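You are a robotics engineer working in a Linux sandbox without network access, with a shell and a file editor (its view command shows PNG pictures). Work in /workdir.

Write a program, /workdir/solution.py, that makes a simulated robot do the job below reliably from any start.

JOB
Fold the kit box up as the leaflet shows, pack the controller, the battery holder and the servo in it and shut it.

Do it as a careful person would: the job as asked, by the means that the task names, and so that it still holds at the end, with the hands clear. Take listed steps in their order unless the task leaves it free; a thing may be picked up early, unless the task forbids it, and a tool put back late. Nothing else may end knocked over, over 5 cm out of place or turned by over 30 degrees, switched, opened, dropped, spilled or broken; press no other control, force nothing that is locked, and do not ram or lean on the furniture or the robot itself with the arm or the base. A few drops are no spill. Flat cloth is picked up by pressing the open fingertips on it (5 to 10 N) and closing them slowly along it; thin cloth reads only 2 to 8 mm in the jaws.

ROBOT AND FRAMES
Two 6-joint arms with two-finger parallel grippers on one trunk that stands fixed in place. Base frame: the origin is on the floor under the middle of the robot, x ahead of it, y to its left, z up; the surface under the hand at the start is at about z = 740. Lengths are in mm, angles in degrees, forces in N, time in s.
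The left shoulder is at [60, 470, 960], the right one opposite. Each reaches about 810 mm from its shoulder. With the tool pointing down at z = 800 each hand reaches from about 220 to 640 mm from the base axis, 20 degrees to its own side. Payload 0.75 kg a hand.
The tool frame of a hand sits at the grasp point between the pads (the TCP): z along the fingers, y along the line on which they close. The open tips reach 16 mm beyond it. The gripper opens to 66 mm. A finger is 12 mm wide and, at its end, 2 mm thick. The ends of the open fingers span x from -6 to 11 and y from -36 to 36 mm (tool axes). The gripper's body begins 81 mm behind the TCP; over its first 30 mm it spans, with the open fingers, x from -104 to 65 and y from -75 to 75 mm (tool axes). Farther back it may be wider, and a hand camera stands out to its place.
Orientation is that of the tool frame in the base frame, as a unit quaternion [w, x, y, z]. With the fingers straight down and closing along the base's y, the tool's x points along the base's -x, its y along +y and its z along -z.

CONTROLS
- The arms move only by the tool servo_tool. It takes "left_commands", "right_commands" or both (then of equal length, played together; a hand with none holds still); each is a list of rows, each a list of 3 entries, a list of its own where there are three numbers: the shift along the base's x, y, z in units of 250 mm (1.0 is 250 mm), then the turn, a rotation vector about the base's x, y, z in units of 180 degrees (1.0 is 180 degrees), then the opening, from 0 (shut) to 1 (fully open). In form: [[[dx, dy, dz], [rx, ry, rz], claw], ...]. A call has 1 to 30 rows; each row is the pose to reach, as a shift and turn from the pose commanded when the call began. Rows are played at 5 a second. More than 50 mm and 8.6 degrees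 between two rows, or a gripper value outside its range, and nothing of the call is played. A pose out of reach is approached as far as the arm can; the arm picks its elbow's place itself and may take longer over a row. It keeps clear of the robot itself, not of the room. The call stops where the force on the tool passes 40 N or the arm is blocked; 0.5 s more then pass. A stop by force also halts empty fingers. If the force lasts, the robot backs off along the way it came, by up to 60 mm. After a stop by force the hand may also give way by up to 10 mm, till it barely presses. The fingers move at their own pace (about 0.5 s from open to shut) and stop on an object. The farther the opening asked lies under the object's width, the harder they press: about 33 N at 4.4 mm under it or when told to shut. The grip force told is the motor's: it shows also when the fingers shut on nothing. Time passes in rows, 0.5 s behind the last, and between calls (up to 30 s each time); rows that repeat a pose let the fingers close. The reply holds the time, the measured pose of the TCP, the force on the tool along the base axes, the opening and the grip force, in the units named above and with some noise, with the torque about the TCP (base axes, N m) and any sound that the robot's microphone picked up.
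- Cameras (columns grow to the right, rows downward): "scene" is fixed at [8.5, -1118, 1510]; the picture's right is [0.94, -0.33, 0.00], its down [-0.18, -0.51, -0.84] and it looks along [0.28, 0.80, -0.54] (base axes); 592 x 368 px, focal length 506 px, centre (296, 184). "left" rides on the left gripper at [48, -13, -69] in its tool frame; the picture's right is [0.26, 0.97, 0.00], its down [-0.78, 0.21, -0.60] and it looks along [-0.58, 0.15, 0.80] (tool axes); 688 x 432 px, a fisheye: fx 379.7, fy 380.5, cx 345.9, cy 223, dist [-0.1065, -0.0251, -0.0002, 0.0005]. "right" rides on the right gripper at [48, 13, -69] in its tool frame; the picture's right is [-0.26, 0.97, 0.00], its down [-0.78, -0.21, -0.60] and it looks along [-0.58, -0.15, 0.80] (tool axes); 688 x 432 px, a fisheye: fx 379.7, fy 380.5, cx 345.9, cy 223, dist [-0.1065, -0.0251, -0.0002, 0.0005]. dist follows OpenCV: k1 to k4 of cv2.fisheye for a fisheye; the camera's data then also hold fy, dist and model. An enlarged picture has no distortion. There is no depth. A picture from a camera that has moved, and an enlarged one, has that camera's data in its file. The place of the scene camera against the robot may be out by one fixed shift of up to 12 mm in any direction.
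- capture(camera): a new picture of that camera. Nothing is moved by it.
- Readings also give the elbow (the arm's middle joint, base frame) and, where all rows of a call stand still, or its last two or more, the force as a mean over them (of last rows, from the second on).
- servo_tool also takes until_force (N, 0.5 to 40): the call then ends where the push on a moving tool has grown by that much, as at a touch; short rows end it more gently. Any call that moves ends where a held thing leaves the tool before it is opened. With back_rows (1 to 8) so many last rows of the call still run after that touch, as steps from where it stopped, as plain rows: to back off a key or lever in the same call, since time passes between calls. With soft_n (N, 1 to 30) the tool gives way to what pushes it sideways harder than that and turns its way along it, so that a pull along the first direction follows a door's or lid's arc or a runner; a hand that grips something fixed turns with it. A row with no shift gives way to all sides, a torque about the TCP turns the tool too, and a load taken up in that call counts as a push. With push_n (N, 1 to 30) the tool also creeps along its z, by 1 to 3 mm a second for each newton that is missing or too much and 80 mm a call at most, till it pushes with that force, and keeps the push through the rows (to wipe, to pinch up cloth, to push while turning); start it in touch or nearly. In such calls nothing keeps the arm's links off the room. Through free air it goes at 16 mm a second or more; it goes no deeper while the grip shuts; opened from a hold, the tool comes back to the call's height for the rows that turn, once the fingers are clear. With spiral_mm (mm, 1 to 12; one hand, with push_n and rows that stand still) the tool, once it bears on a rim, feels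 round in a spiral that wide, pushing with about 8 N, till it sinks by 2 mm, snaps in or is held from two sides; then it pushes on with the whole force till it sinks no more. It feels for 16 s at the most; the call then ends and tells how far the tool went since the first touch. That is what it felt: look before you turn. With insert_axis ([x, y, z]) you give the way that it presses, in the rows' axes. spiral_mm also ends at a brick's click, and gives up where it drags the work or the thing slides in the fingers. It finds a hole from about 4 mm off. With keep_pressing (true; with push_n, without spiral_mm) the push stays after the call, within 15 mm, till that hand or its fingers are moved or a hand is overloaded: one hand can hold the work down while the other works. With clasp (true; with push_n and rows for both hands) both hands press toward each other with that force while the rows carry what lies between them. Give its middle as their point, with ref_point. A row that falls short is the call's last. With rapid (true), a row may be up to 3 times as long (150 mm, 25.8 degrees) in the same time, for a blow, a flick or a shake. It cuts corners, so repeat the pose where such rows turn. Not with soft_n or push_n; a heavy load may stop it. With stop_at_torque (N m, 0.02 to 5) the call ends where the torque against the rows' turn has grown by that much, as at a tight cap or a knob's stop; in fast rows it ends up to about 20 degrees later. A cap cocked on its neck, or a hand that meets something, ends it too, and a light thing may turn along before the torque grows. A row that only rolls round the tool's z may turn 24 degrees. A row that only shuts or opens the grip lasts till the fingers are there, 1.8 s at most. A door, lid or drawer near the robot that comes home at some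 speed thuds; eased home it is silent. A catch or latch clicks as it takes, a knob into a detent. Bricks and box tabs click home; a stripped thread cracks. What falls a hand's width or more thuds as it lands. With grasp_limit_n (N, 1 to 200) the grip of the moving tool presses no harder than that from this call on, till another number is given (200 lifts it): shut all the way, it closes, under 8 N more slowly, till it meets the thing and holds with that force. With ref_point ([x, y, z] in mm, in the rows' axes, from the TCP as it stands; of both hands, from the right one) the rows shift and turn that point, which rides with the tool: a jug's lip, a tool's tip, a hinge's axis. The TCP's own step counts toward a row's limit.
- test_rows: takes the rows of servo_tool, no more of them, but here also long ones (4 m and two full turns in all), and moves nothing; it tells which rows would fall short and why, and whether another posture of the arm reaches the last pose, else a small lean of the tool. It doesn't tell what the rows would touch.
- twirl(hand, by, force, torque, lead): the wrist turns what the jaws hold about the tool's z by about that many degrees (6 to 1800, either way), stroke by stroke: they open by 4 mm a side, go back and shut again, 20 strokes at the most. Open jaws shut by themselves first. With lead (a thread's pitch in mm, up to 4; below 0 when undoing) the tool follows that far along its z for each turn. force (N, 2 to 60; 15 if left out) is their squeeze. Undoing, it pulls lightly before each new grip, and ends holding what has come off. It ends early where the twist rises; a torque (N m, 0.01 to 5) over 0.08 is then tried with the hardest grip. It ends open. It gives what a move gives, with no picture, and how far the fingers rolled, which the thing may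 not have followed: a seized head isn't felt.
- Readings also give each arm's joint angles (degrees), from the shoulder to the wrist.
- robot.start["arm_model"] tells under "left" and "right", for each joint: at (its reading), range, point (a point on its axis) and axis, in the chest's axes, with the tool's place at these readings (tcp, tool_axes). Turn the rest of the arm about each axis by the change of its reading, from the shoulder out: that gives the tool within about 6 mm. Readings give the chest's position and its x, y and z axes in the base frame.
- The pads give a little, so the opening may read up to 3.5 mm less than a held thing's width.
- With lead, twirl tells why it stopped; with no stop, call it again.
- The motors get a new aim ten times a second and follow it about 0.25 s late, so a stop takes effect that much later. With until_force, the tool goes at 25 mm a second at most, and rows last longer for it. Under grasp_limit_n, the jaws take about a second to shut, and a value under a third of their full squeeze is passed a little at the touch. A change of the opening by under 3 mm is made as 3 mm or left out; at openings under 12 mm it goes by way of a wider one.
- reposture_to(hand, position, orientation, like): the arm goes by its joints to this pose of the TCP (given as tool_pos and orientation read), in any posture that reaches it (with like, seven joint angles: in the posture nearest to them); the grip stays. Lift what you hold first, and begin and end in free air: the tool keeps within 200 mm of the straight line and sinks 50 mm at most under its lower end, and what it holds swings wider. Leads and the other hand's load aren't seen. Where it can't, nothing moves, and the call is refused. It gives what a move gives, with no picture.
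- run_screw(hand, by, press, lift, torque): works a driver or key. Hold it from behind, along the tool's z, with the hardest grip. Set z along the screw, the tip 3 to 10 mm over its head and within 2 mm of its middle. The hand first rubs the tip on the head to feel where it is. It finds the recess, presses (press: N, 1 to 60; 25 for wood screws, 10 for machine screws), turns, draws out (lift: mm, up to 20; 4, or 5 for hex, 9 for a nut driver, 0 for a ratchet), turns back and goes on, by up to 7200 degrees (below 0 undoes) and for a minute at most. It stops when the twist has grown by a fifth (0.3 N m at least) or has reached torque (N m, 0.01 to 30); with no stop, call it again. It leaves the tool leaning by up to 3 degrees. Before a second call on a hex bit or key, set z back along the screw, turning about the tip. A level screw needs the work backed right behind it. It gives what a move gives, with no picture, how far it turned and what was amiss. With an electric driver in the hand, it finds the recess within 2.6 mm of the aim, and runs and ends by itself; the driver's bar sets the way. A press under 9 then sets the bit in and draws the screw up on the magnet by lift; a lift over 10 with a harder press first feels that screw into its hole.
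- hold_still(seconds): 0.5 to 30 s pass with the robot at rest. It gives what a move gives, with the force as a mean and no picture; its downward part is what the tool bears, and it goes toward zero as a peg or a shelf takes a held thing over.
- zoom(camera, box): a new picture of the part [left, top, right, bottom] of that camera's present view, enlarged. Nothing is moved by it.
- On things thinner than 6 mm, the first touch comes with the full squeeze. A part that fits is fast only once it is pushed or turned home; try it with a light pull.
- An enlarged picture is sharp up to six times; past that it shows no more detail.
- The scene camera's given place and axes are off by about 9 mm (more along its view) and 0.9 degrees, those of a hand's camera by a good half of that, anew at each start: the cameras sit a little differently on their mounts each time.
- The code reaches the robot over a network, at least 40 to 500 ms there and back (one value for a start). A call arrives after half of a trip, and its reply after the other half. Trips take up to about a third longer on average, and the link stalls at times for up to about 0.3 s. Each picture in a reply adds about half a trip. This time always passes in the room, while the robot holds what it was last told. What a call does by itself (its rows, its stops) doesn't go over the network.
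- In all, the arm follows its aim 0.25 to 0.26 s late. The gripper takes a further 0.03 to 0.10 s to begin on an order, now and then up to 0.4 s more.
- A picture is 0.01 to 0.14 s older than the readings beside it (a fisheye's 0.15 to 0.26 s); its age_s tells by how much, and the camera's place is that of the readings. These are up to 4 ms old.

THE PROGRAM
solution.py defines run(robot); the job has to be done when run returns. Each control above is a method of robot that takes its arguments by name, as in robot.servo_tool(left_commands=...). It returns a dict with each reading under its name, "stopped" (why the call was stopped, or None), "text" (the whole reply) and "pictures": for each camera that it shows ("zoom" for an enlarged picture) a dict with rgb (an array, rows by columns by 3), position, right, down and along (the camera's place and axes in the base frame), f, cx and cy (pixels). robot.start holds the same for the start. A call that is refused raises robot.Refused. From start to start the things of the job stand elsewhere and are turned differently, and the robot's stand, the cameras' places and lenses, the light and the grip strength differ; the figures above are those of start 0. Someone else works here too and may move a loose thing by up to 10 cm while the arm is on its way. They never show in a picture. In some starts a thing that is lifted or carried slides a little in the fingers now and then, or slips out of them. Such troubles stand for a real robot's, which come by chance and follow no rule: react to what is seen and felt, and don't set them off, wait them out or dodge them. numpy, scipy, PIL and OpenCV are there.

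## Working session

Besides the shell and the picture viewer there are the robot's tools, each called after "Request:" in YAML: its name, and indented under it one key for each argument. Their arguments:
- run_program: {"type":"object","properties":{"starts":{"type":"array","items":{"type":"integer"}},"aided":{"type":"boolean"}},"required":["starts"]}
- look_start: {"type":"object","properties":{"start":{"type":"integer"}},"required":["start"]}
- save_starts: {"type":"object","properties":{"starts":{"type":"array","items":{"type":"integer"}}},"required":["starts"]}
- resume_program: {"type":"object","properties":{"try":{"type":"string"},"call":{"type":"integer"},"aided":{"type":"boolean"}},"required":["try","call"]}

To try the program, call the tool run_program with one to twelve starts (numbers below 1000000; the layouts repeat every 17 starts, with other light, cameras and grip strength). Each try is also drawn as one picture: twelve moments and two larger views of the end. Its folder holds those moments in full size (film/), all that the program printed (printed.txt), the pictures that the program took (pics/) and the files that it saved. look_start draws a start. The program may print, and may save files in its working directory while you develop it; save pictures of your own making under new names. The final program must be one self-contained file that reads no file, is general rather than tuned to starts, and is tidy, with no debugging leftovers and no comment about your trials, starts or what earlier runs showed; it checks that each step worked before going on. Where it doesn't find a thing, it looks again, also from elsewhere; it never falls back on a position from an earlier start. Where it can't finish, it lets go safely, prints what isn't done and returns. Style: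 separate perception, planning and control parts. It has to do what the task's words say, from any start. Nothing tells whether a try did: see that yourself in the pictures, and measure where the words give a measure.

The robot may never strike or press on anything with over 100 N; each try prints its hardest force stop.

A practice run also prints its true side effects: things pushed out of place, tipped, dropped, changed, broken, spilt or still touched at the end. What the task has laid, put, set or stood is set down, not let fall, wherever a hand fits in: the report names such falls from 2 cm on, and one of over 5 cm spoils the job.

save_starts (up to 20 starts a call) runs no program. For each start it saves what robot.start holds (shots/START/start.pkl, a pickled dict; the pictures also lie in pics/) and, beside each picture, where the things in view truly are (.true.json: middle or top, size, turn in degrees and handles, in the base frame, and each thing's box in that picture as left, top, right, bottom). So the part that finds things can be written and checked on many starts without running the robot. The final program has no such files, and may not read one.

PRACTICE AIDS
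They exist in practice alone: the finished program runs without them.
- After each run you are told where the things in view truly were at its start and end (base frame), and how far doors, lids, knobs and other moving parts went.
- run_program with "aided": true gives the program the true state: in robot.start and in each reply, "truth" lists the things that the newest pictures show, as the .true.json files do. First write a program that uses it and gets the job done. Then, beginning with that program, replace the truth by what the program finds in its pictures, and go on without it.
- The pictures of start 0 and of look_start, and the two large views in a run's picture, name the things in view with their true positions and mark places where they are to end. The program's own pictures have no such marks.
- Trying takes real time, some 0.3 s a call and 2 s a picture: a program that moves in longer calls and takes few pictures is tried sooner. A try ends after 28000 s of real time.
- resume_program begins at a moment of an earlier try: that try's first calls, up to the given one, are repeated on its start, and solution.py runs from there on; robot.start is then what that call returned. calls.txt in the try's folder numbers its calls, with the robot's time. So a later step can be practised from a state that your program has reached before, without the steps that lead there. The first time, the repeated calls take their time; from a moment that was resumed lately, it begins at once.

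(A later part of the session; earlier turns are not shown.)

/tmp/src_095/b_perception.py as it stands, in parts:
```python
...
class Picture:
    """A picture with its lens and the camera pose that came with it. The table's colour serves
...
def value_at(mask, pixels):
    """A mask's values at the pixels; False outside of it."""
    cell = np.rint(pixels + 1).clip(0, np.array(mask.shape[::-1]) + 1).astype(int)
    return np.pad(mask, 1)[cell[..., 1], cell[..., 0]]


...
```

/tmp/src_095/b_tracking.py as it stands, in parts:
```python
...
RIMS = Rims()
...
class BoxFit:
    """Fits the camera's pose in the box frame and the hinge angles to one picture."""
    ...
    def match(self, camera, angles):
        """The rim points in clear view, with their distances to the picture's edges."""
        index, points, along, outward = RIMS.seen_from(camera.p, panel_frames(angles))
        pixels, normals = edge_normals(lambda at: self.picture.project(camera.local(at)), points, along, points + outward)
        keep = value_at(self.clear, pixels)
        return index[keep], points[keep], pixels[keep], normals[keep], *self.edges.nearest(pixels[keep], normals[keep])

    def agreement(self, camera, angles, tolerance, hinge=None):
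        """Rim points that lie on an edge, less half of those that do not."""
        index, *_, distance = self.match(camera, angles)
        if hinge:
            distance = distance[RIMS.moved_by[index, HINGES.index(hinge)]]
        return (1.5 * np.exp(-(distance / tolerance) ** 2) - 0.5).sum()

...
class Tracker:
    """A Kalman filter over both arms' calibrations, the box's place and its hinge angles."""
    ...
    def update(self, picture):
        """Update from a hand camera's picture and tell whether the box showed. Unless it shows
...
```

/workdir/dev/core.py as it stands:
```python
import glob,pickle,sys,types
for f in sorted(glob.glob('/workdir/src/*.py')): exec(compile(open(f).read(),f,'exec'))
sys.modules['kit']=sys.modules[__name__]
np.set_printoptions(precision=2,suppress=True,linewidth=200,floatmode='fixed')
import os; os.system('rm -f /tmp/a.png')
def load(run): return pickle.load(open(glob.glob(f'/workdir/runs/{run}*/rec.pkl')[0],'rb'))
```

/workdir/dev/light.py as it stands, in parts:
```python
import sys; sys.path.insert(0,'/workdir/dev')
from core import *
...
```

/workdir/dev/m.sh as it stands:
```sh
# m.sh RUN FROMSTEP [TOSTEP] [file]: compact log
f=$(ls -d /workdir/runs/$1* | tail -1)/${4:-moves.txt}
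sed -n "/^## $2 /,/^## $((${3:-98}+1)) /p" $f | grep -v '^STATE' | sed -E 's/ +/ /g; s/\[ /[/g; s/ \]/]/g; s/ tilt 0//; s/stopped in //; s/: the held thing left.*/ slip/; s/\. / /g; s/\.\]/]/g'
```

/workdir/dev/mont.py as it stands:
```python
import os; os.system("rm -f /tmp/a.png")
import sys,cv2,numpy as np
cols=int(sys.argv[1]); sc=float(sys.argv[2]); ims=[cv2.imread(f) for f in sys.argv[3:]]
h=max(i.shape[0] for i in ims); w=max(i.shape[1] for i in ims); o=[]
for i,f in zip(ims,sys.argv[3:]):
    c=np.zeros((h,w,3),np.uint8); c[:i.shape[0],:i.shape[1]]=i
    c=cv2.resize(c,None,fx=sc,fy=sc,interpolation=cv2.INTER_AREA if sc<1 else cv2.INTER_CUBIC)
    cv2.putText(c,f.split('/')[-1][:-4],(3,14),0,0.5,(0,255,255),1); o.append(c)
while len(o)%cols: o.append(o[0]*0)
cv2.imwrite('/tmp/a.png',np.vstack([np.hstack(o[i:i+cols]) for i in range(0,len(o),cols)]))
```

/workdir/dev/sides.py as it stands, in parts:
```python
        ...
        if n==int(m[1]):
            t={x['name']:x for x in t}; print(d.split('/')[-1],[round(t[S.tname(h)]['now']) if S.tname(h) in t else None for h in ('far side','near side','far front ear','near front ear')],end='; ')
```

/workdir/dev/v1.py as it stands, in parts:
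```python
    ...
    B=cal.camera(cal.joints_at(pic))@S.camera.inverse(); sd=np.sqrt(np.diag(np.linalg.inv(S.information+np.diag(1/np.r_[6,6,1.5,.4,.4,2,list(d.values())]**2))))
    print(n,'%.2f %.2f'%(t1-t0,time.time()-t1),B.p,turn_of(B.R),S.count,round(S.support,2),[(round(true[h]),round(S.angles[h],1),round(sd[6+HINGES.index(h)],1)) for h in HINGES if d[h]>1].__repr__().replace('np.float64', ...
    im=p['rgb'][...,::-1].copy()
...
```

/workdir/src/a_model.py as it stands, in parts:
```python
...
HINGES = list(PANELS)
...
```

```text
truly, at the start (base frame, mm): kit box middle [326.0, -215.0, 741.0], turned -152.0 degrees; controller middle [482.0, 69.0, 750.0], turned -122.0 degrees; kit box inside top [327.0, -217.0, 743.0], turned -152.0 degrees; battery holder middle [319.0, 242.0, 750.0], turned -173.0 degrees; servo middle [372.0, 63.0, 750.0], turned -17.0 degrees; kit box left front ear middle [376.0, -61.0, 741.0], turned to -0.0 degrees (shut 90.0, open 0.0); kit box inner wall middle [246.0, -66.0, 741.0], turned to -0.0 degrees (shut 90.0, open 0.0); kit box left side middle [429.0, -160.0, 741.0], turned to 0.0 degrees (shut 90.0, open 0.0); kit box back wall middle [379.0, -314.0, 741.0], turned to -0.0 degrees (shut 90.0, open 0.0); kit box wall top middle [259.0, -91.0, 741.0], turned to -0.0 degrees (shut 90.0, open 0.0); kit box front wall middle [273.0, -116.0, 741.0], turned to -0.0 degrees (shut 90.0, open 0.0); kit box left back ear middle [482.0, -258.0, 741.0], turned to 0.0 degrees (shut 90.0, open 0.0); kit box right side middle [223.0, -271.0, 741.0], turned to 0.0 degrees (shut 90.0, open 0.0); kit box right back ear middle [276.0, -369.0, 741.0], turned to 0.0 degrees (shut 90.0, open 0.0); kit box right front ear middle [170.0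, -171.0, 741.0], turned to -0.0 degrees (shut 90.0, open 0.0); kit box lid middle [430.0, -409.0, 741.0], turned to 0.0 degrees (shut 90.0, open 0.0)
truly, at the end (base frame, mm): kit box wall top middle [387.0, 53.0, 793.0], turned to 89.6 degrees (shut 90.0, open 0.0); kit box lid flap middle [386.0, 45.0, 775.0], turned to 88.2 degrees (shut 90.0, open 0.0); kit box front wall middle [387.0, 56.0, 767.0], turned to 89.4 degrees (shut 90.0, open 0.0); kit box lid middle [376.0, -37.0, 794.0], turned to 91.3 degrees (shut 90.0, open 0.0); kit box right lid wing middle [291.0, -24.0, 774.0], turned to 92.5 degrees (shut 90.0, open 0.0); kit box right side middle [286.0, -20.0, 767.0], turned to 90.4 degrees (shut 90.0, open 0.0); kit box left side middle [467.0, -41.0, 767.0], turned to 91.2 degrees (shut 90.0, open 0.0); kit box back wall middle [367.0, -117.0, 767.0], turned to 87.5 degrees (shut 90.0, open 0.0); leaflet middle [685.0, -209.0, 873.0], turned -79.0 degrees
truly, parts that move: kit box left front ear turns from 90 (shut) to 0 (open) degrees: -0 at the start, -68.1 to 149.6 on the way, 89.6 at the end; kit box inner wall turns from 90 (shut) to 0 (open) degrees: -0 at the start, -0 to 100.7 on the way, 89.6 at the end; kit box left side turns from 90 (shut) to 0 (open) degrees: 0 at the start, 0 to 157.8 on the way, 91.2 at the end; kit box back wall turns from 90 (shut) to 0 (open) degrees: -0 at the start, -0.6 to 87.5 on the way, 87.5 at the end; kit box wall top turns from 90 (shut) to 0 (open) degrees: -0 at the start, -0 to 97.9 on the way, 89.6 at the end; kit box front wall turns from 90 (shut) to 0 (open) degrees: -0 at the start, -0.1 to 90.5 on the way, 89.4 at the end; kit box left back ear turns from 90 (shut) to 0 (open) degrees: 0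 at the start, -64.2 to 157 on the way, 91.2 at the end; kit box right side turns from 90 (shut) to 0 (open) degrees: 0 at the start, 0 to 153.2 on the way, 90.4 at the end
Could not raise one side: stopped in row 1 (right hand): the force on the tool passed its limit at 40 N (the readings are from after the stop); the commanded pose is now the measured one.

start 407: the program ran to its end; ended at 578 s after 247 calls; force stops 1, the hardest at 40 N; side effects: none; picture: runs/101_start407/film.png
truly, at the start (base frame, mm): kit box middle [343.0, -264.0, 741.0], turned 162.0 degrees; controller middle [502.0, -17.0, 750.0], turned -128.0 degrees; kit box inside top [342.0, -265.0, 743.0], turned 162.0 degrees; battery holder middle [334.0, 173.0, 750.0], turned 164.0 degrees; servo middle [388.0, 7.0, 750.0], turned -43.0 degrees; kit box left side middle [454.0, -299.0, 741.0], turned to 0.0 degrees (shut 90.0, open 0.0); kit box front wall middle [377.0, -157.0, 741.0], turned to -0.0 degrees (shut 90.0, open 0.0); kit box left front ear middle [488.0, -192.0, 741.0], turned to -0.0 degrees (shut 90.0, open 0.0); kit box left back ear middle [420.0, -406.0, 741.0], turned to 0.0 degrees (shut 90.0, open 0.0); kit box back wall middle [309.0, -371.0, 741.0], turned to -0.0 degrees (shut 90.0, open 0.0); kit box wall top middle [386.0, -129.0, 741.0], turned to -0.0 degrees (shut 90.0, open 0.0); kit box inner wall middle [394.0, -102.0, 741.0], turned to -0.0 degrees (shut 90.0, open 0.0); kit box right side middle [231.0, -228.0, 741.0], turned to 0.0 degrees (shut 90.0, open 0.0); kit box right front ear middle [265.0, -121.0, 741.0], turned to -0.0 degrees (shut 90.0, open 0.0); kit box right back ear middle [197.0, -335.0, 741.0], turned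 to 0.0 degrees (shut 90.0, open 0.0); kit box lid middle [276.0, -473.0, 741.0], turned to 0.0 degrees (shut 90.0, open 0.0)
truly, at the end (base frame, mm): kit box wall top middle [386.0, 56.0, 793.0], turned to 88.8 degrees (shut 90.0, open 0.0); kit box lid flap middle [385.0, 48.0, 772.0], turned to 87.5 degrees (shut 90.0, open 0.0); kit box front wall middle [387.0, 60.0, 767.0], turned to 89.4 degrees (shut 90.0, open 0.0); kit box lid middle [376.0, -34.0, 793.0], turned to 92.2 degrees (shut 90.0, open 0.0); kit box right lid wing middle [291.0, -20.0, 773.0], turned to 92.6 degrees (shut 90.0, open 0.0); kit box right side middle [286.0, -16.0, 767.0], turned to 89.8 degrees (shut 90.0, open 0.0); kit box left side middle [467.0, -37.0, 767.0], turned to 91.3 degrees (shut 90.0, open 0.0); kit box back wall middle [366.0, -114.0, 767.0], turned to 87.5 degrees (shut 90.0, open 0.0); leaflet middle [701.0, -397.0, 873.0], turned -103.0 degrees
truly, parts that move: kit box left side turns from 90 (shut) to 0 (open) degrees: 0 at the start, 0 to 158.6 on the way, 91.3 at the end; kit box front wall turns from 90 (shut) to 0 (open) degrees: -0 at the start, -0.3 to 90.5 on the way, 89.4 at the end; kit box left front ear turns from 90 (shut) to 0 (open) degrees: -0 at the start, -70.7 to 151.8 on the way, 89.6 at the end; kit box left back ear turns from 90 (shut) to 0 (open) degrees: 0 at the start, -66.3 to 153.5 on the way, 89.2 at the end; kit box back wall turns from 90 (shut) to 0 (open) degrees: -0 at the start, -0.5 to 90.5 on the way, 87.5 at the end; kit box wall top turns from 90 (shut) to 0 (open) degrees: -0 at the start, -0 to 97.2 on the way, 88.8 at the end; kit box inner wall turns from 90 (shut) to 0 (open) degrees: -0 at the start, -0 to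 104.3 on the way, 90.4 at the end; kit box right side turns from 90 (shut) to 0 (open) degrees: 0 at the start, -0.1 to 151.6 on the way, 89.8 at the end
Could not get the battery holder out of the way: the left hand has shut on 0 mm, not on 38 mm.
Could not raise one side: it has slipped out of the fingers.
Could not raise one side: it has slipped out of the fingers.

start 408: the program ran to its end; ended at 512 s after 214 calls; force stops 0; side effects: none; picture: runs/101_start408/film.png
truly, at the start (base frame, mm): kit box middle [347.0, -101.0, 741.0], turned -146.0 degrees; controller middle [559.0, 183.0, 750.0], turned -108.0 degrees; kit box inside top [348.0, -102.0, 743.0], turned -146.0 degrees; battery holder middle [430.0, 149.0, 750.0], turned 51.0 degrees; servo middle [293.0, 199.0, 750.0], turned 78.0 degrees; kit box right side middle [250.0, -167.0, 741.0], turned to 0.0 degrees (shut 90.0, open 0.0); kit box back wall middle [410.0, -193.0, 741.0], turned to -0.0 degrees (shut 90.0, open 0.0); kit box right back ear middle [313.0, -259.0, 741.0], turned to 0.0 degrees (shut 90.0, open 0.0); kit box front wall middle [283.0, -8.0, 741.0], turned to -0.0 degrees (shut 90.0, open 0.0); kit box right front ear middle [187.0, -74.0, 741.0], turned to -0.0 degrees (shut 90.0, open 0.0); kit box left side middle [443.0, -35.0, 741.0], turned to 0.0 degrees (shut 90.0, open 0.0); kit box left front ear middle [379.0, 58.0, 741.0], turned to -0.0 degrees (shut 90.0, open 0.0); kit box wall top middle [267.0, 16.0, 741.0], turned to -0.0 degrees (shut 90.0, open 0.0); kit box left back ear middle [506.0, -127.0, 741.0], turned to 0.0 degrees (shut 90.0, open 0.0); kit box inner wall middle [251.0, 39.0, 741.0], turned to -0.0 degrees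 (shut 90.0, open 0.0); kit box lid middle [471.0, -282.0, 741.0], turned to 0.0 degrees (shut 90.0, open 0.0)
truly, at the end (base frame, mm): kit box wall top middle [381.0, 61.0, 793.0], turned to 88.4 degrees (shut 90.0, open 0.0); kit box lid flap middle [380.0, 53.0, 773.0], turned to 87.8 degrees (shut 90.0, open 0.0); kit box inner wall middle [380.0, 57.0, 768.0], turned to 90.8 degrees (shut 90.0, open 0.0); kit box front wall middle [381.0, 65.0, 767.0], turned to 89.4 degrees (shut 90.0, open 0.0); kit box lid middle [371.0, -29.0, 793.0], turned to 91.8 degrees (shut 90.0, open 0.0); kit box right lid wing middle [286.0, -16.0, 774.0], turned to 92.6 degrees (shut 90.0, open 0.0); kit box right side middle [281.0, -12.0, 767.0], turned to 90.0 degrees (shut 90.0, open 0.0); kit box left side middle [462.0, -31.0, 767.0], turned to 91.2 degrees (shut 90.0, open 0.0); kit box back wall middle [363.0, -109.0, 767.0], turned to 87.5 degrees (shut 90.0, open 0.0); leaflet middle [735.0, -118.0, 873.0], turned -81.0 degrees
truly, parts that move: kit box right side turns from 90 (shut) to 0 (open) degrees: 0 at the start, 0 to 152.8 on the way, 90 at the end; kit box back wall turns from 90 (shut) to 0 (open) degrees: -0 at the start, -0.1 to 87.5 on the way, 87.5 at the end; kit box right back ear turns from 90 (shut) to 0 (open) degrees: 0 at the start, -51.6 to 154.3 on the way, 89.9 at the end; kit box front wall turns from 90 (shut) to 0 (open) degrees: -0 at the start, -0.1 to 90.5 on the way, 89.4 at the end; kit box right front ear turns from 90 (shut) to 0 (open) degrees: -0 at the start, -51.7 to 145.9 on the way, 89.6 at the end; kit box left side turns from 90 (shut) to 0 (open) degrees: 0 at the start, 0 to 158 on the way, 91.2 at the end; kit box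 left front ear turns from 90 (shut) to 0 (open) degrees: -0 at the start, -69.1 to 147.5 on the way, 89.6 at the end; kit box wall top turns from 90 (shut) to 0 (open) degrees: -0 at the start, -0 to 97 on the way, 88.4 at the end
Could not get the controller out of the way: the left hand has shut on 0 mm, not on 50 mm.

start 409: the program ran to its end; ended at 452 s after 196 calls; force stops 0; side effects: none; picture: runs/101_start409/film.png
truly, at the start (base frame, mm): kit box middle [337.0, -179.0, 741.0], turned 155.0 degrees; controller middle [532.0, 183.0, 750.0], turned 60.0 degrees; kit box inside top [336.0, -181.0, 743.0], turned 155.0 degrees; battery holder middle [333.0, 274.0, 750.0], turned -169.0 degrees; servo middle [388.0, 103.0, 750.0], turned 131.0 degrees; kit box left side middle [443.0, -229.0, 741.0], turned to 0.0 degrees (shut 90.0, open 0.0); kit box front wall middle [385.0, -77.0, 741.0], turned to -0.0 degrees (shut 90.0, open 0.0); kit box back wall middle [289.0, -281.0, 741.0], turned to -0.0 degrees (shut 90.0, open 0.0); kit box left front ear middle [491.0, -127.0, 741.0], turned to -0.0 degrees (shut 90.0, open 0.0); kit box left back ear middle [395.0, -330.0, 741.0], turned to 0.0 degrees (shut 90.0, open 0.0); kit box wall top middle [397.0, -51.0, 741.0], turned to -0.0 degrees (shut 90.0, open 0.0); kit box right side middle [231.0, -129.0, 741.0], turned to 0.0 degrees (shut 90.0, open 0.0); kit box inner wall middle [409.0, -26.0, 741.0], turned to -0.0 degrees (shut 90.0, open 0.0); kit box right front ear middle [279.0, -27.0, 741.0], turned to -0.0 degrees (shut 90.0, open 0.0); kit box right back ear middle [183.0, -230.0, 741.0], turned to 0.0 degrees (shut 90.0, open 0.0); kit box lid middle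 [243.0, -377.0, 741.0], turned to -0.0 degrees (shut 90.0, open 0.0)
truly, at the end (base frame, mm): kit box wall top middle [390.0, 53.0, 793.0], turned to 87.7 degrees (shut 90.0, open 0.0); kit box lid flap middle [389.0, 44.0, 771.0], turned to 87.2 degrees (shut 90.0, open 0.0); kit box inner wall middle [389.0, 49.0, 768.0], turned to 91.5 degrees (shut 90.0, open 0.0); kit box front wall middle [390.0, 56.0, 767.0], turned to 89.4 degrees (shut 90.0, open 0.0); kit box lid middle [379.0, -37.0, 792.0], turned to 92.5 degrees (shut 90.0, open 0.0); kit box right lid wing middle [293.0, -24.0, 772.0], turned to 91.7 degrees (shut 90.0, open 0.0); kit box right side middle [289.0, -19.0, 767.0], turned to 89.9 degrees (shut 90.0, open 0.0); kit box left side middle [470.0, -41.0, 767.0], turned to 91.3 degrees (shut 90.0, open 0.0); kit box back wall middle [369.0, -117.0, 767.0], turned to 87.6 degrees (shut 90.0, open 0.0); leaflet middle [680.0, -261.0, 873.0], turned -90.0 degrees
truly, parts that move: kit box left side turns from 90 (shut) to 0 (open) degrees: 0 at the start, 0 to 158.4 on the way, 91.3 at the end; kit box front wall turns from 90 (shut) to 0 (open) degrees: -0 at the start, -0.1 to 90.5 on the way, 89.4 at the end; kit box back wall turns from 90 (shut) to 0 (open) degrees: -0 at the start, -0.6 to 87.6 on the way, 87.6 at the end; kit box left front ear turns from 90 (shut) to 0 (open) degrees: -0 at the start, -70.3 to 151.4 on the way, 89.6 at the end; kit box left back ear turns from 90 (shut) to 0 (open) degrees: 0 at the start, -65.5 to 155.4 on the way, 90.1 at the end; kit box wall top turns from 90 (shut) to 0 (open) degrees: -0 at the start, -0 to 97.1 on the way, 87.7 at the end; kit box right side turns from 90 (shut) to 0 (open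) degrees: 0 at the start, 0 to 152.9 on the way, 89.9 at the end; kit box inner wall turns from 90 (shut) to 0 (open) degrees: -0 at the start, -0 to 103.4 on the way, 91.5 at the end

start 410: the program ran to its end; ended at 494 s after 214 calls; force stops 1, the hardest at 45 N; side effects: none; picture: runs/101_start410/film.png
truly, at the start (base frame, mm): kit box middle [347.0, 2.0, 741.0], turned 149.0 degrees; controller middle [461.0, 247.0, 750.0], turned -81.0 degrees; kit box inside top [346.0, 1.0, 743.0], turned 149.0 degrees; battery holder middle [335.0, 374.0, 750.0], turned 77.0 degrees; servo middle [294.0, 249.0, 750.0], turned -82.0 degrees; kit box right side middle [247.0, 63.0, 741.0], turned to 0.0 degrees (shut 90.0, open 0.0); kit box right back ear middle [189.0, -32.0, 741.0], turned to 0.0 degrees (shut 90.0, open 0.0); kit box back wall middle [288.0, -94.0, 741.0], turned to -0.0 degrees (shut 90.0, open 0.0); kit box right front ear middle [306.0, 159.0, 741.0], turned to -0.0 degrees (shut 90.0, open 0.0); kit box front wall middle [405.0, 98.0, 741.0], turned to -0.0 degrees (shut 90.0, open 0.0); kit box wall top middle [420.0, 123.0, 741.0], turned to -0.0 degrees (shut 90.0, open 0.0); kit box left side middle [447.0, -59.0, 741.0], turned to 0.0 degrees (shut 90.0, open 0.0); kit box inner wall middle [435.0, 147.0, 741.0], turned to -0.0 degrees (shut 90.0, open 0.0); kit box left back ear middle [388.0, -154.0, 741.0], turned to 0.0 degrees (shut 90.0, open 0.0); kit box lid middle [232.0, -185.0, 741.0], turned to 0.0 degrees (shut 90.0, open 0.0); kit box right lid wing middle [139.0, -132.0, 741.0], turned to 0.0 degrees (shut 90.0, open 0.0)
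truly, at the end (base frame, mm): kit box wall top middle [396.0, 47.0, 793.0], turned to 88.1 degrees (shut 90.0, open 0.0); kit box lid flap middle [395.0, 39.0, 773.0], turned to 87.6 degrees (shut 90.0, open 0.0); kit box front wall middle [396.0, 51.0, 767.0], turned to 89.4 degrees (shut 90.0, open 0.0); kit box lid middle [383.0, -42.0, 793.0], turned to 92.0 degrees (shut 90.0, open 0.0); kit box right lid wing middle [298.0, -27.0, 773.0], turned to 92.4 degrees (shut 90.0, open 0.0); kit box right side middle [293.0, -23.0, 767.0], turned to 89.9 degrees (shut 90.0, open 0.0); kit box left side middle [474.0, -48.0, 767.0], turned to 91.4 degrees (shut 90.0, open 0.0); kit box back wall middle [372.0, -122.0, 767.0], turned to 87.5 degrees (shut 90.0, open 0.0); leaflet middle [685.0, -46.0, 873.0], turned -86.0 degrees
truly, parts that move: kit box right side turns from 90 (shut) to 0 (open) degrees: 0 at the start, 0 to 153.2 on the way, 89.9 at the end; kit box right back ear turns from 90 (shut) to 0 (open) degrees: 0 at the start, -53 to 155.9 on the way, 90.8 at the end; kit box back wall turns from 90 (shut) to 0 (open) degrees: -0 at the start, -0.6 to 87.5 on the way, 87.5 at the end; kit box right front ear turns from 90 (shut) to 0 (open) degrees: -0 at the start, -53.1 to 148.3 on the way, 89.6 at the end; kit box front wall turns from 90 (shut) to 0 (open) degrees: -0 at the start, -0.1 to 90.5 on the way, 89.4 at the end; kit box wall top turns from 90 (shut) to 0 (open) degrees: -0 at the start, -0 to 97.7 on the way, 88.1 at the end; kit box left side turns from 90 (shut) to 0 (open) degrees: 0 at the start, -0.1 to 158.1 on the way, 91.4 at the end; kit box inner wall turns from 90 (shut) to 0 (open) degrees: -0 at the start, -0 to 101.4 on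 the way, 91.1 at the end
Could not raise the other side: it lies flat again.
Could not pack the servo: stopped in row 7 (left hand): the held thing left the tool; the commanded pose is now the measured one.
Could not pack the servo: stopped in row 6 (left hand): the force on the tool passed its limit at 45 N (the readings are from after the stop); the commanded pose is now the measured one.

start 411: the program ran to its end; ended at 450 s after 195 calls; force stops 0; side effects: none; picture: runs/101_start411/film.png
truly, at the start (base frame, mm): kit box middle [393.0, -185.0, 741.0], turned 153.0 degrees; controller middle [292.0, 254.0, 750.0], turned -154.0 degrees; kit box inside top [392.0, -186.0, 743.0], turned 153.0 degrees; battery holder middle [555.0, 142.0, 750.0], turned 69.0 degrees; servo middle [345.0, 71.0, 750.0], turned 154.0 degrees; kit box right side middle [288.0, -132.0, 741.0], turned to 0.0 degrees (shut 90.0, open 0.0); kit box right front ear middle [338.0, -32.0, 741.0], turned to -0.0 degrees (shut 90.0, open 0.0); kit box right back ear middle [238.0, -232.0, 741.0], turned to 0.0 degrees (shut 90.0, open 0.0); kit box front wall middle [443.0, -84.0, 741.0], turned to -0.0 degrees (shut 90.0, open 0.0); kit box back wall middle [342.0, -285.0, 741.0], turned to -0.0 degrees (shut 90.0, open 0.0); kit box wall top middle [456.0, -58.0, 741.0], turned to -0.0 degrees (shut 90.0, open 0.0); kit box inner wall middle [468.0, -33.0, 741.0], turned to -0.0 degrees (shut 90.0, open 0.0); kit box left side middle [497.0, -237.0, 741.0], turned to 0.0 degrees (shut 90.0, open 0.0); kit box left front ear middle [547.0, -136.0, 741.0], turned to -0.0 degrees (shut 90.0, open 0.0); kit box right lid wing middle [197.0, -336.0,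 741.0], turned to 0.0 degrees (shut 90.0, open 0.0); kit box left back ear middle [447.0, -337.0, 741.0], turned to 0.0 degrees (shut 90.0, open 0.0)
truly, at the end (base frame, mm): kit box wall top middle [385.0, 45.0, 793.0], turned to 86.0 degrees (shut 90.0, open 0.0); kit box lid flap middle [384.0, 37.0, 771.0], turned to 87.2 degrees (shut 90.0, open 0.0); kit box inner wall middle [384.0, 41.0, 768.0], turned to 93.2 degrees (shut 90.0, open 0.0); kit box front wall middle [385.0, 48.0, 767.0], turned to 89.5 degrees (shut 90.0, open 0.0); kit box lid middle [372.0, -45.0, 792.0], turned to 92.5 degrees (shut 90.0, open 0.0); kit box right lid wing middle [287.0, -29.0, 773.0], turned to 92.7 degrees (shut 90.0, open 0.0); kit box right side middle [282.0, -24.0, 767.0], turned to 89.3 degrees (shut 90.0, open 0.0); kit box left side middle [463.0, -51.0, 767.0], turned to 91.2 degrees (shut 90.0, open 0.0); kit box back wall middle [360.0, -124.0, 767.0], turned to 87.5 degrees (shut 90.0, open 0.0); leaflet middle [718.0, -147.0, 873.0], turned -101.0 degrees
truly, parts that move: kit box right side turns from 90 (shut) to 0 (open) degrees: 0 at the start, 0 to 152.2 on the way, 89.3 at the end; kit box right front ear turns from 90 (shut) to 0 (open) degrees: -0 at the start, -24.3 to 150.1 on the way, 89.6 at the end; kit box right back ear turns from 90 (shut) to 0 (open) degrees: 0 at the start, -49.8 to 154 on the way, 89.5 at the end; kit box front wall turns from 90 (shut) to 0 (open) degrees: -0 at the start, -0 to 90.5 on the way, 89.5 at the end; kit box back wall turns from 90 (shut) to 0 (open) degrees: -0 at the start, -0.6 to 87.5 on the way, 87.5 at the end; kit box wall top turns from 90 (shut) to 0 (open) degrees: -0 at the start, -0 to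 97.9 on the way, 86 at the end; kit box inner wall turns from 90 (shut) to 0 (open) degrees: -0 at the start, -0 to 100.3 on the way, 93.2 at the end; kit box left side turns from 90 (shut) to 0 (open) degrees: 0 at the start, -0.2 to 158.6 on the way, 91.2 at the end
```

```bash
cd /workdir; sh dev/m.sh 101_start410 17 17 | grep -v " r~\? \[" | cut -c1-130; echo; sh dev/m.sh 101_start407 2 2 | grep -v " r~\? \[" | cut -c1-130 | grep -E "scan|w0"; echo; sh dev/m.sh 101_start408 1 1 | cut -c1-130 | grep -E "scan|w0"; sh dev/m.sh 101_start404 8 8 | grep look | cut -c1-130 | head -9; sed -n '/def set_down/,/def plan_pinch/p' src/e_job.py
```

```text
## 17 pack the servo
 157 t395 l~ [-65 84 111] e [-0.1 -1.4 0.8] F [11 -11 -5] w66.0 0N
[158] look l ok 124 0.78 [401.4 84.4 -4.1] T406,76,-5 
 159 t397 l~ [-149 156 81] e [0.8 0.8 -0.4] F [10 -11 -4] w66.0 0N
[160] scan serv[280 254 9]/294,249,8
 161 t401 l [-132 161 5] e [0.7 0.7 -0.6] F [7 -5 9] w39.2 19N
 !! 162 row 7 (left hand) slip
 162 t404 l~ [-44 94 73] e [0 0 0] F [4 -3 1] w0.0 14N
 163 t405 l [-46 95 86] e [-1.7 1.1 -2] F [-3 1 -8] w0.0 14N
 164 t406 l [-48 96 97] e [-2 0.6 -3.7] F [-2 2 -9] w0.0 15N
 165 t408 l [-49 96 134] e [-1.6 1.1 -3.5] F [-2 0 -9] w0.0 15N
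 166 t410 l~ [-38 25 169] e [0.6 0.7 -0.8] F [-11 13 -2] w65.6 0N
[167] look l ok 175 0.86 [400.8 84 -4.2] T406,76,-5 
[168] look r ok 147 0.82 [400.5 82.4 -4.2] T406,76,-5 
 169 t413 l~ [-66 87 109] e [-0.7 1.3 -1.1] F [12 -13 -2] w65.6 0N
[170] look l ok 121 0.82 [401.4 83.9 -4.1] T406,76,-5 
 171 t416 l~ [-180 270 169] e [-0.8 -0.9 -1.3] F [11 -7 -1] w65.6 0N
[172] scan serv[316 214 5]/329,211,5
 173 t419 l~ [-112 121 79] e [-2.1 -0.1 -2] F [-8 10 2] w65.6 0N
[174] scan serv[316 216 5]/329,211,5
 !! 175 row 6 (left hand): the force on the tool passed its limit at 45 N (the readings are from after the []
 175 t421 l [-91 126 33] e [0 0 0] F [0 2 5] w58.6 0N
 176 t422 l [-92 127 44] e [-0.1 0.3 -3.9] F [-1 2 -10] w65.6 0N
 177 t424 l [-91 127 57] e [0.5 0.6 -2.1] F [-2 3 -9] w65.6 0N
 178 t425 l [-94 126 94] e [-1.6 -1 -3.3] F [-1 2 -10] w65.6 0N
 179 t428 l~ [-38 25 168] e [-0.2 0.8 -1.7] F [-13 14 -3] w65.6 0N
[180] look l ok 182 0.83 [401.7 80.5 -3.8] T407,73,-4 
[181] look r ok 146 0.82 [401.8 79.7 -3.7] T407,73,-4 
 182 t430 l~ [-64 85 108] e [0.9 0.1 -2.2] F [13 -13 -3] w65.6 0N
[183] look l ok 115 0.77 [402.2 81.3 -3.5] T407,73,-4 
 184 t433 l~ [-108 125 82] e [1.3 -2.2 1] F [10 -10 -4] w65.6 0N
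[185] scan serv[316 216 5]/329,211,5
 186 t436 l [-96 131 5] e [-1.4 1.9 -0.8] F [-3 2 4] w39.2 20N
 187 t440 l~ [41 27 17] e [-3.4 0 -0.8] F [-6 3 4] w39.2 19N
 188 t442 l [44 27 32] e [0.4 -0.3 -1.3] F [1 -2 -7] w50.2 0N
 189 t444 l~ [30 27 83] e [0.6 -0.4 -0.9] F [20 -16 -3] w66.0 0N
[190] scan serv[448 104 -4]/458,96,-5
## 18 shut the lid

[33] scan serv[384 1 47]/388,7,47
[38] scan batt[341 267 -14]/343,267,-15 serv[441 268 47]/447,273,47

[12] scan cont[572 169 69]/559,183,72
[14] scan serv[314 195 -14]/293,199,-12
[16] scan batt[439 142 49]/430,149,51
[21] scan batt[443 269 48]/431,276,50 serv[312 195 -14]/293,199,-12 cont[569 174 70]/559,183,72
[86] look l ok 175 0.78 [400.6 -58.3 -5.5] T397,-62,-5 ns=87/87 nfe=75?/87
[88] look l ok 162 0.71 [400.8 -58.5 -5.4] T397,-62,-5 nfe=75?/87
[90] look l ok 215 0.72 [400.6 -58.8 -5.4] T397,-62,-5 nfe=75?/87
[92] look l ok 164 0.74 [400.6 -58.8 -5.4] T397,-62,-5 nfe=75?/87
[94] look l ok 186 0.73 [400.9 -59.2 -5.5] T397,-62,-5 nfe=75?/87
[99] look l ok 195 0.77 [401.7 -59.4 -5.1] T397,-62,-5 nfe=75?/87
[100] look r ok 233 0.89 [401 -59.6 -5.3] T397,-62,-5 nfe=51?/87
[106] look l ok 166 0.80 [400.1 -58.6 -5.5] T397,-62,-5 ns=84/84 nfe=87/88
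    def set_down(self, hand, part, held, place, height):
        self.go(height, on_table(place), **{hand: lifted(held, 10)})
        require(self.arms[hand].width > part.width - 8, "it has slipped out of the fingers")
        down = dwell(held._replace(speed=SLOW, push=-2 * UP), 0.8)
        self.do(on_table(place), PART_SQUEEZE, **{hand: down + let_go(held, part.width + 10, 25)})

    def clear_away(self, name):
        """Moves a part that lies where the box is to be folded. If it is too far for the left hand,
        the right one passes it on."""
        def targets(hand):
            place, others = self.parts[name], [self.parts[other] for other in PARTS if other != name]
            return [(*parking_spot(hand, place, others, self.room), place[2] + turned) for turned in range(-135, 136, 45)]

        self.search(lambda: len(self.parts) == len(PARTS) and self.room.has_shown(SEARCH_POINTS[:2]))
        if self.plan_grip("left", name)[0] > self.plan_grip("right", name)[0] + 12:
            self.move_part("right", name, partial(targets, "right"), 44, 25)
        if self.parts[name][1] < PARKING_Y - 20:
            self.move_part("left", name, partial(targets, "left"), 44, 25)

    def pack(self, name):
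        def targets():
            spot = self.tracker.box.apply([*PACKING[name], 0])
            return [(*spot[:2], self.tracker.place[2] + turned, CARD) for turned in (0, 180)]

        place = station(PACKING_PLACE, self.tracker.angles, self.room)
        if apart(place, self.tracker.place) > 30:
            self.carry_box("left", lifted(self.hold_front(), 2), place)
        self.release_front()
        self.go(75, left=view_towards((0, 20, 0), -45, 110), right=self.rest("right"))
        self.jostled()
        require(self.look("left"), "the box does not show")
        self.search(lambda: name in self.parts)
        self.move_part("left", name, targets, 72, 12)

    # The tray

    def raise_sides(self, count):
        """Raises the side that is easier to get at, until so many stand."""
        angles = self.tracker.angles
        lying = [s for s in ACROSS if angles[side_name(s)] < 78]
        if len(lying) > 2 - count:
            s = min(lying, key=lambda s: self.plan_pinch(s)[0] - 1000 * (angles[side_name(s)] > 9))
            if angles[side_name(s)] <= 9:
                self.start_side(s)
            self.return_to_station()
            self.fold_side(s)

    def folding_place(self):
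        flat = self.tracker.angles["far side"] < 60
        fingers = [(152, -50, 3)] if flat else [(134, v, 19) for v in (-115, 115)]
        return station(FOLDING_PLACE, self.tracker.angles, self.room, fingers)

    def plan_pinch(self, s):
```

```bash
cd /workdir && grep -n "^def strain" -B42 -A 26 src/d_planning.py | cut -d- -f2- | cut -c1-170; grep -n "^def station" -A 14 src/d_planning.py | cut -d- -f2-
```

```text
def placed(frame, path):
    """A path given in a frame, in that frame's parent."""
    return [point._replace(pose=frame @ point.pose, push=frame.R @ point.push) for point in path]


def lifted(point, by, speed=BRISK):
    return Waypoint(point.pose.shifted(by * UP), point.opening, speed)


def dwell(point, seconds):
    return [point] * round(seconds * ROWS_PER_SECOND)


def transit(arm, target, height):
    """In the base frame: up to a height over the table, across and down to the target. The hand
    turns as it would by its joints, which keeps them within their ranges."""
    start, end = (pose.shifted(UP * max(0, TABLE_Z + height - pose.p[2])) for pose in (arm.goal, target.pose))
    first, last = arm.calibration.joints(start), arm.calibration.joints(end)
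    count = 1 + int(np.abs(last - first).max() / 35)
    across = [Pose(start.p + part * (end.p - start.p), arm.calibration.hand(first + part * (last - first)).R)
              for part in np.arange(1, count + 1) / count]
    path = [Waypoint(start, arm.opening, FAST)] * int(start.p[2] > arm.goal.p[2])
    return path + [Waypoint(pose, target.opening, FAST) for pose in across + [target.pose] * int(end.p[2] > target.pose.p[2])]


def rim_points(angles):
    frames = panel_frames(angles)
    return np.vstack([frames[name].apply(RIMS.points[RIMS.panel == k][::2]) for k, name in enumerate(HINGES)])


def carry(grip, start, end, angles, room):
    """In the base frame: the path of a hand that holds the box by a grip from one place to another,
    swerving where the leaflet is in the way."""
    rims = rim_points(angles)
    places = np.linspace(start, end, 2 + int(max(abs(end[2] - start[2]) / 7, np.linalg.norm(end - start) / 40)))
    for place in places[1:-1]:
        place[0] -= np.clip(14 - room.clearance(on_table(place).apply(rims)).min(), 0, 35)
    return [placed(on_table(place), [grip])[0] for place in places]


67:def strain(arm, path, other, room):
    """How ill a path in the base frame suits an arm: by its reach, its wrist's ranges, and nearness to
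    the platform, to the leaflet and to the other hand, which stands at a waypoint."""
    q = np.unwrap([arm.calibration.joints(point.pose) for point in path], period=360, axis=0)
    hull = np.vstack([point.pose.apply(hand_hull(round(point.opening))) for point in path])
    reach = max(np.linalg.norm(point.pose.apply(-WRIST_TO_TIP) - shoulder(arm.side)) for point in path)
    platform = np.maximum(hull[:, 0] - PLATFORM_EDGE, hull[:, 2] - PLATFORM_TOP).min()
    hands = cKDTree(other.pose.apply(hand_hull(round(other.opening)))).query(hull, distance_upper_bound=45)[0].min()
    excess = [(reach - 490) / 22, (30 - q[:, 4].min()) / 6, (q[:, 4].max() - 108) / 4, (np.abs(q[:, 5]).max() - 150) / 3,
              (28 - platform) / 5, (5 - room.clearance(hull).min()) / 5, (45 - hands) / 10]
    return (np.maximum(0, excess) ** 2).sum() + abs(q[0, 5] - arm.q[5]) / 200


def station(wish, angles, room, fingers=()):
    """The place for the box that is most like the wished one, yet keeps it and the given points
    for fingers off the leaflet. The near back corner must keep away from the robot."""
    points = np.vstack([rim_points(angles), *fingers])
    corner = [-HALF_WIDTH, -HALF_DEPTH, 0]

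    def cost(place):
        box = on_table(place)
        overlap = max(0, 5 - room.clearance(box.apply(points)).min())
        nearer = (on_table(wish).apply(corner) - box.apply(corner))[0]
        return (overlap / 2) ** 2 + (nearer / 8) ** 2 + ((place[2] - wish[2]) / 5) ** 2

    changes = product(np.arange(-80.0, 1, 4), range(-8, 15, 2))
    return min((np.add(wish, [shift, -HALF_WIDTH * sin(turned), turned]) for shift, turned in changes), key=cost)
80:def station(wish, angles, room, fingers=()):
    """The place for the box that is most like the wished one, yet keeps it and the given points
    for fingers off the leaflet. The near back corner must keep away from the robot."""
    points = np.vstack([rim_points(angles), *fingers])
    corner = [-HALF_WIDTH, -HALF_DEPTH, 0]

    def cost(place):
        box = on_table(place)
        overlap = max(0, 5 - room.clearance(box.apply(points)).min())
        nearer = (on_table(wish).apply(corner) - box.apply(corner))[0]
        return (overlap / 2) ** 2 + (nearer / 8) ** 2 + ((place[2] - wish[2]) / 5) ** 2

    changes = product(np.arange(-80.0, 1, 4), range(-8, 15, 2))
    return min((np.add(wish, [shift, -HALF_WIDTH * sin(turned), turned]) for shift, turned in changes), key=cost)
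```

```bash
cd /workdir && grep -E "^##|scan|w0.0 [12][0-9]N" runs/101_start407/moves.txt | sed -E 's/ +/ /g' | cut -c1-120 | sed -n 1,22p | grep -v "^ .* r~\? "; echo;  grep -E "^##|scan|w0.0 [12][0-9]N" runs/101_start408/moves.txt | sed -E 's/ +/ /g' | cut -c1-120 | sed -n 1,22p; python3 dev/mont.py 2 0.8 runs/101_start404/c086_left.jpg runs/101_start404/c090_left.jpg runs/101_start404/c092_left.jpg runs/101_start410/c174_left.jpg
```

```text
## 0 find the box
[10] scan batt[337 172 -15]/334,173,-16 serv[384 2 47]/388,7,47 cont[501 -15 53]/502,-17,52
[10] scan cont[501 -20 53]/502,-17,52
[10] scan serv[384 2 47]/388,7,47 cont[503 -13 52]/502,-17,52
[10] scan serv[384 1 48]/388,7,47 cont[501 -15 52]/502,-17,52
[10] scan serv[384 4 45]/388,7,47 cont[503 -20 55]/502,-17,52
## 1 get the battery holder out of the way
[14] scan batt[337 172 -16]/334,173,-16
 15 t24 l [-140 415 5] e [-2. 2.1 -1.4] F [ 2 -2 3] w0.0 19N
 16 t25 l [-141 416 21] e [-0.8 1.2 1.4] F [ 2 -1 -9] w0.0 19N
 17 t27 l [-143 417 35] e [-1.6 1. -0.7] F [ -3 0 -10] w0.0 19N
 18 t28 l [-143 418 74] e [-0.9 0.7 -1. ] F [ -2 2 -10] w0.0 19N
[24] scan batt[315 259 -15]/314,261,-15
[26] scan batt[317 260 -15]/314,261,-15
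[31] scan batt[346 266 -15]/343,267,-15
## 2 get the servo out of the way
[33] scan serv[384 1 47]/388,7,47
[38] scan batt[341 267 -14]/343,267,-15 serv[441 268 47]/447,273,47
## 3 get the controller out of the way
[41] scan cont[507 -18 52]/502,-17,52
[46] scan cont[284 -5 -38]/281,-7,-38
[49] scan cont[283 -7 -38]/281,-7,-38

## 0 find the box
[10] scan batt[448 146 49]/430,149,51 cont[573 172 70]/559,183,72
[10] scan cont[568 160 69]/559,183,72
[10] scan batt[450 141 49]/430,149,51 cont[569 160 69]/559,183,72
## 1 get the battery holder out of the way
[12] scan cont[572 169 69]/559,183,72
[14] scan serv[314 195 -14]/293,199,-12
[16] scan batt[439 142 49]/430,149,51
[21] scan batt[443 269 48]/431,276,50 serv[312 195 -14]/293,199,-12 cont[569 174 70]/559,183,72
## 2 get the servo out of the way
[23] scan serv[312 194 -14]/293,199,-12
[28] scan serv[315 283 31]/295,283,33
## 3 get the controller out of the way
[30] scan cont[571 177 70]/559,183,72
[40] scan cont[624 207 69]/612,215,70
[42] scan batt[445 268 49]/431,276,50 cont[624 209 69]/612,215,70
[47] scan cont[535 328 68]/521,335,70
## 4 raise one side
## 5 raise the other side
 67 t137 l~ [-5 71 10] e [-5.3 1.2 -5.2] F [-10 9 5] w0.0 24N
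 68 t138 l [-1 68 6] e [-0.8 -2.2 0.4] F [-10 10 20] w0.0 24N
## 6 fold in the near back ear
```

View /tmp/a.png

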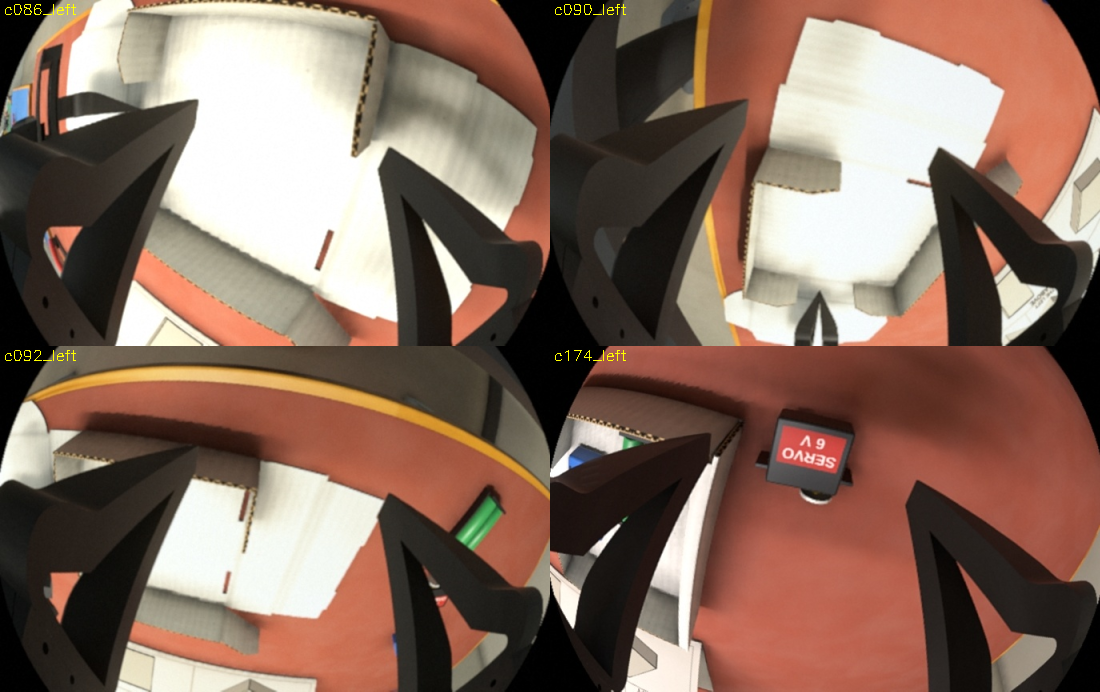

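```bash
cd /workdir/dev && grep -n "^def is_pale" -A 12 ../src/*.py | cut -d- -f3-; cat > /tmp/t.py <<'E'
import sys; sys.path.insert(0,'/workdir/dev')
from core import *
rec=load('101_start404'); ims=[]
for L in rec['looks']:
    n=L['n']
    if n not in (86,88,90,94): continue
    _,c,p,truth=[x for x in rec['pics'] if x[0]==n][0]
    cal=rec['cal']; T=Tracker(cal); T.x,T.P=L['after'].copy(),L['P'].copy()
    for name,part in T.parts.items(): cal[name].errors=T.x[part].copy()
    pic=Picture(c,p); T.update(pic); fit=BoxFit(pic); s=T.sighting
    print(n,[(a,round(fit.agreement(s.camera,{**s.angles,'near front ear':a},5,'near front ear'),1)) for a in range(63,100,6)])
    idx,pts,px,nr,ac,d=fit.match(s.camera,{**s.angles,'near front ear':87})
    im=np.ascontiguousarray(p['rgb'][...,::-1]); im=cv2.resize(im,None,fx=2,fy=2)
    for q in fit.edges.pixels: im[int(q[1]*2),int(q[0]*2)]=(255,0,0)
    m=RIMS.moved_by[idx,HINGES.index('near front ear')]
    for q,dd in zip(px[m],d[m]): cv2.circle(im,(int(q[0]*2),int(q[1]*2)),3,(0,255,0) if dd<4 else (0,0,255),-1)
    c0=(px[m].mean(0)*2).astype(int).clip(150,[1226,714]); ims.append(im[c0[1]-150:c0[1]+150,c0[0]-150:c0[0]+150])
    print(np.median(value_at(pic.smooth[...,0],px[m]-6*nr[m])),np.median(value_at(pic.smooth[...,1],px[m]-6*nr[m])),np.median(value_at(pic.smooth[...,2],px[m]-6*nr[m])))
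cv2.imwrite('/tmp/a.png',np.hstack(ims))
E
python3 /tmp/t.py | sed 's/np.float64//g'
```

```text
../src/b_perception.py:106:def is_pale(rgb):
    rgb = np.float32(rgb)
    return (rgb.min(-1) > 0.62 * rgb.max(-1)) & (rgb[..., 1] > 85)


class Calibration:
    """How one arm and its camera differ from what the robot tells."""

    SPREAD = np.r_[1.2, 0.8, 0.8, 2.5, 2.5, 2.0, [2.0] * 3, 0.4, 0.4, 0.4, 0.4, [0.6] * 3, [0.25] * 3]

    def __init__(self, name, start):
        self.side = SIDES[name]
        self.told_mount = read_pose(start, name).inverse() @ Picture(name, start["pictures"][name]).told
86 [(63, (-4.8)), (69, (-4.3)), (75, (-4.8)), (81, (-3.3)), (87, (0.8)), (93, (-7.7)), (99, (-7.8))]
90.09617 72.17907 59.8916
88 [(63, (-7.9)), (69, (-7.0)), (75, (-5.2)), (81, (-1.5)), (87, (4.1)), (93, (-7.2)), (99, (-7.6))]
143.22821 121.39439 105.20536
90 [(63, (-6.8)), (69, (-6.8)), (75, (-6.7)), (81, (-4.7)), (87, (-0.0)), (93, (-8.9)), (99, (-7.1))]
132.45473 112.346306 96.57177
94 [(63, (-9.8)), (69, (-9.5)), (75, (-7.9)), (81, (-4.1)), (87, (-0.1)), (93, (-5.4)), (99, (-8.5))]
109.13575 89.444725 74.362785
```

View /tmp/a.png

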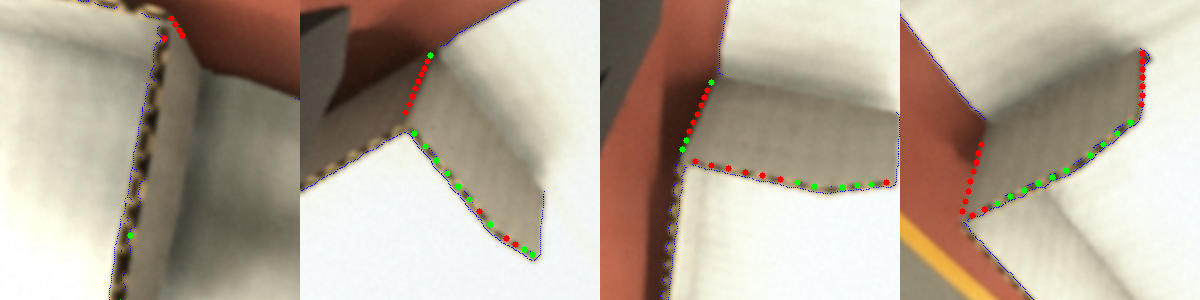

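```bash
cd /workdir/dev && grep -n "^Panel\|^def panel\|^def hinge_lines" -A 7 ../src/a_model.py | cut -d- -f2- | head -40; cat evd.py; R=$(ls ../runs | grep -E '^(101|097)_' | grep -v 097_start302); time python3 ev.py /tmp/e0.pkl $R
```

```text
233:Panel = namedtuple("Panel", "parent crease outward outline")


def _panel(parent, crease, outward, outline, mirror=1):
    flip = np.array([mirror, 1, 1])
    return Panel(parent, np.array([*crease, CARD / 2]) * flip, np.array([*outward, 0.0]) * flip,
                 np.array([(*corner, CARD / 2) for corner in outline[::mirror]]) * flip)

-
298:def panel_frames(angles):
    """For each panel the motion from the flat blank to its folded place, in the box frame."""
    frames = {}
    for name in HINGES:
        panel = PANELS[name]
        R = turn(angles[name] * fold_axis(name))
        frames[name] = frames.get(panel.parent, Pose()) @ Pose(panel.crease - R @ panel.crease, R)
    return frames
-
308:def hinge_lines(frames):
    """A point on each crease and its axis, in the box frame."""
    return (np.array([frames[name].apply(PANELS[name].crease) for name in HINGES]),
            np.array([frames[name].R @ fold_axis(name) for name in HINGES]))
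import pickle,sys,numpy as np
a,b=(pickle.load(open(f,'rb')) for f in sys.argv[1:3])
def sh(r): return f"{'ok' if r['ok'] else 'NO'} {r['count']} {r['support']:.2f} {None if r['dp'] is None else r['dp'].round().astype(int).tolist()} "+' '.join(''.join(w[0] for w in h.split())+('?' if e is None else f'{e:+.0f}') for h,e in r['ang'].items())
for k in a:
    x,y=a[k],b[k]
    if x['ok']!=y['ok'] or not y['ok'] or abs(x['support']-y['support'])>0.15 or (x['dp'] is not None and np.abs(x['dp']-y['dp']).max()>2.5) or any(e is not None and abs(e)>3 for r in (x,y) for e in r['ang'].values()): print(k[0][-7:],k[1],x['c'][0],sh(x),'->',sh(y))
794 looks; fails 9 support pct [0.62 0.72 0.81 0.87] angles seen 377 of 504 err pct [0.84 1.94 2.38 7.37]
real	1m37.962s
user	3m2.128s
sys	0m4.348s
```

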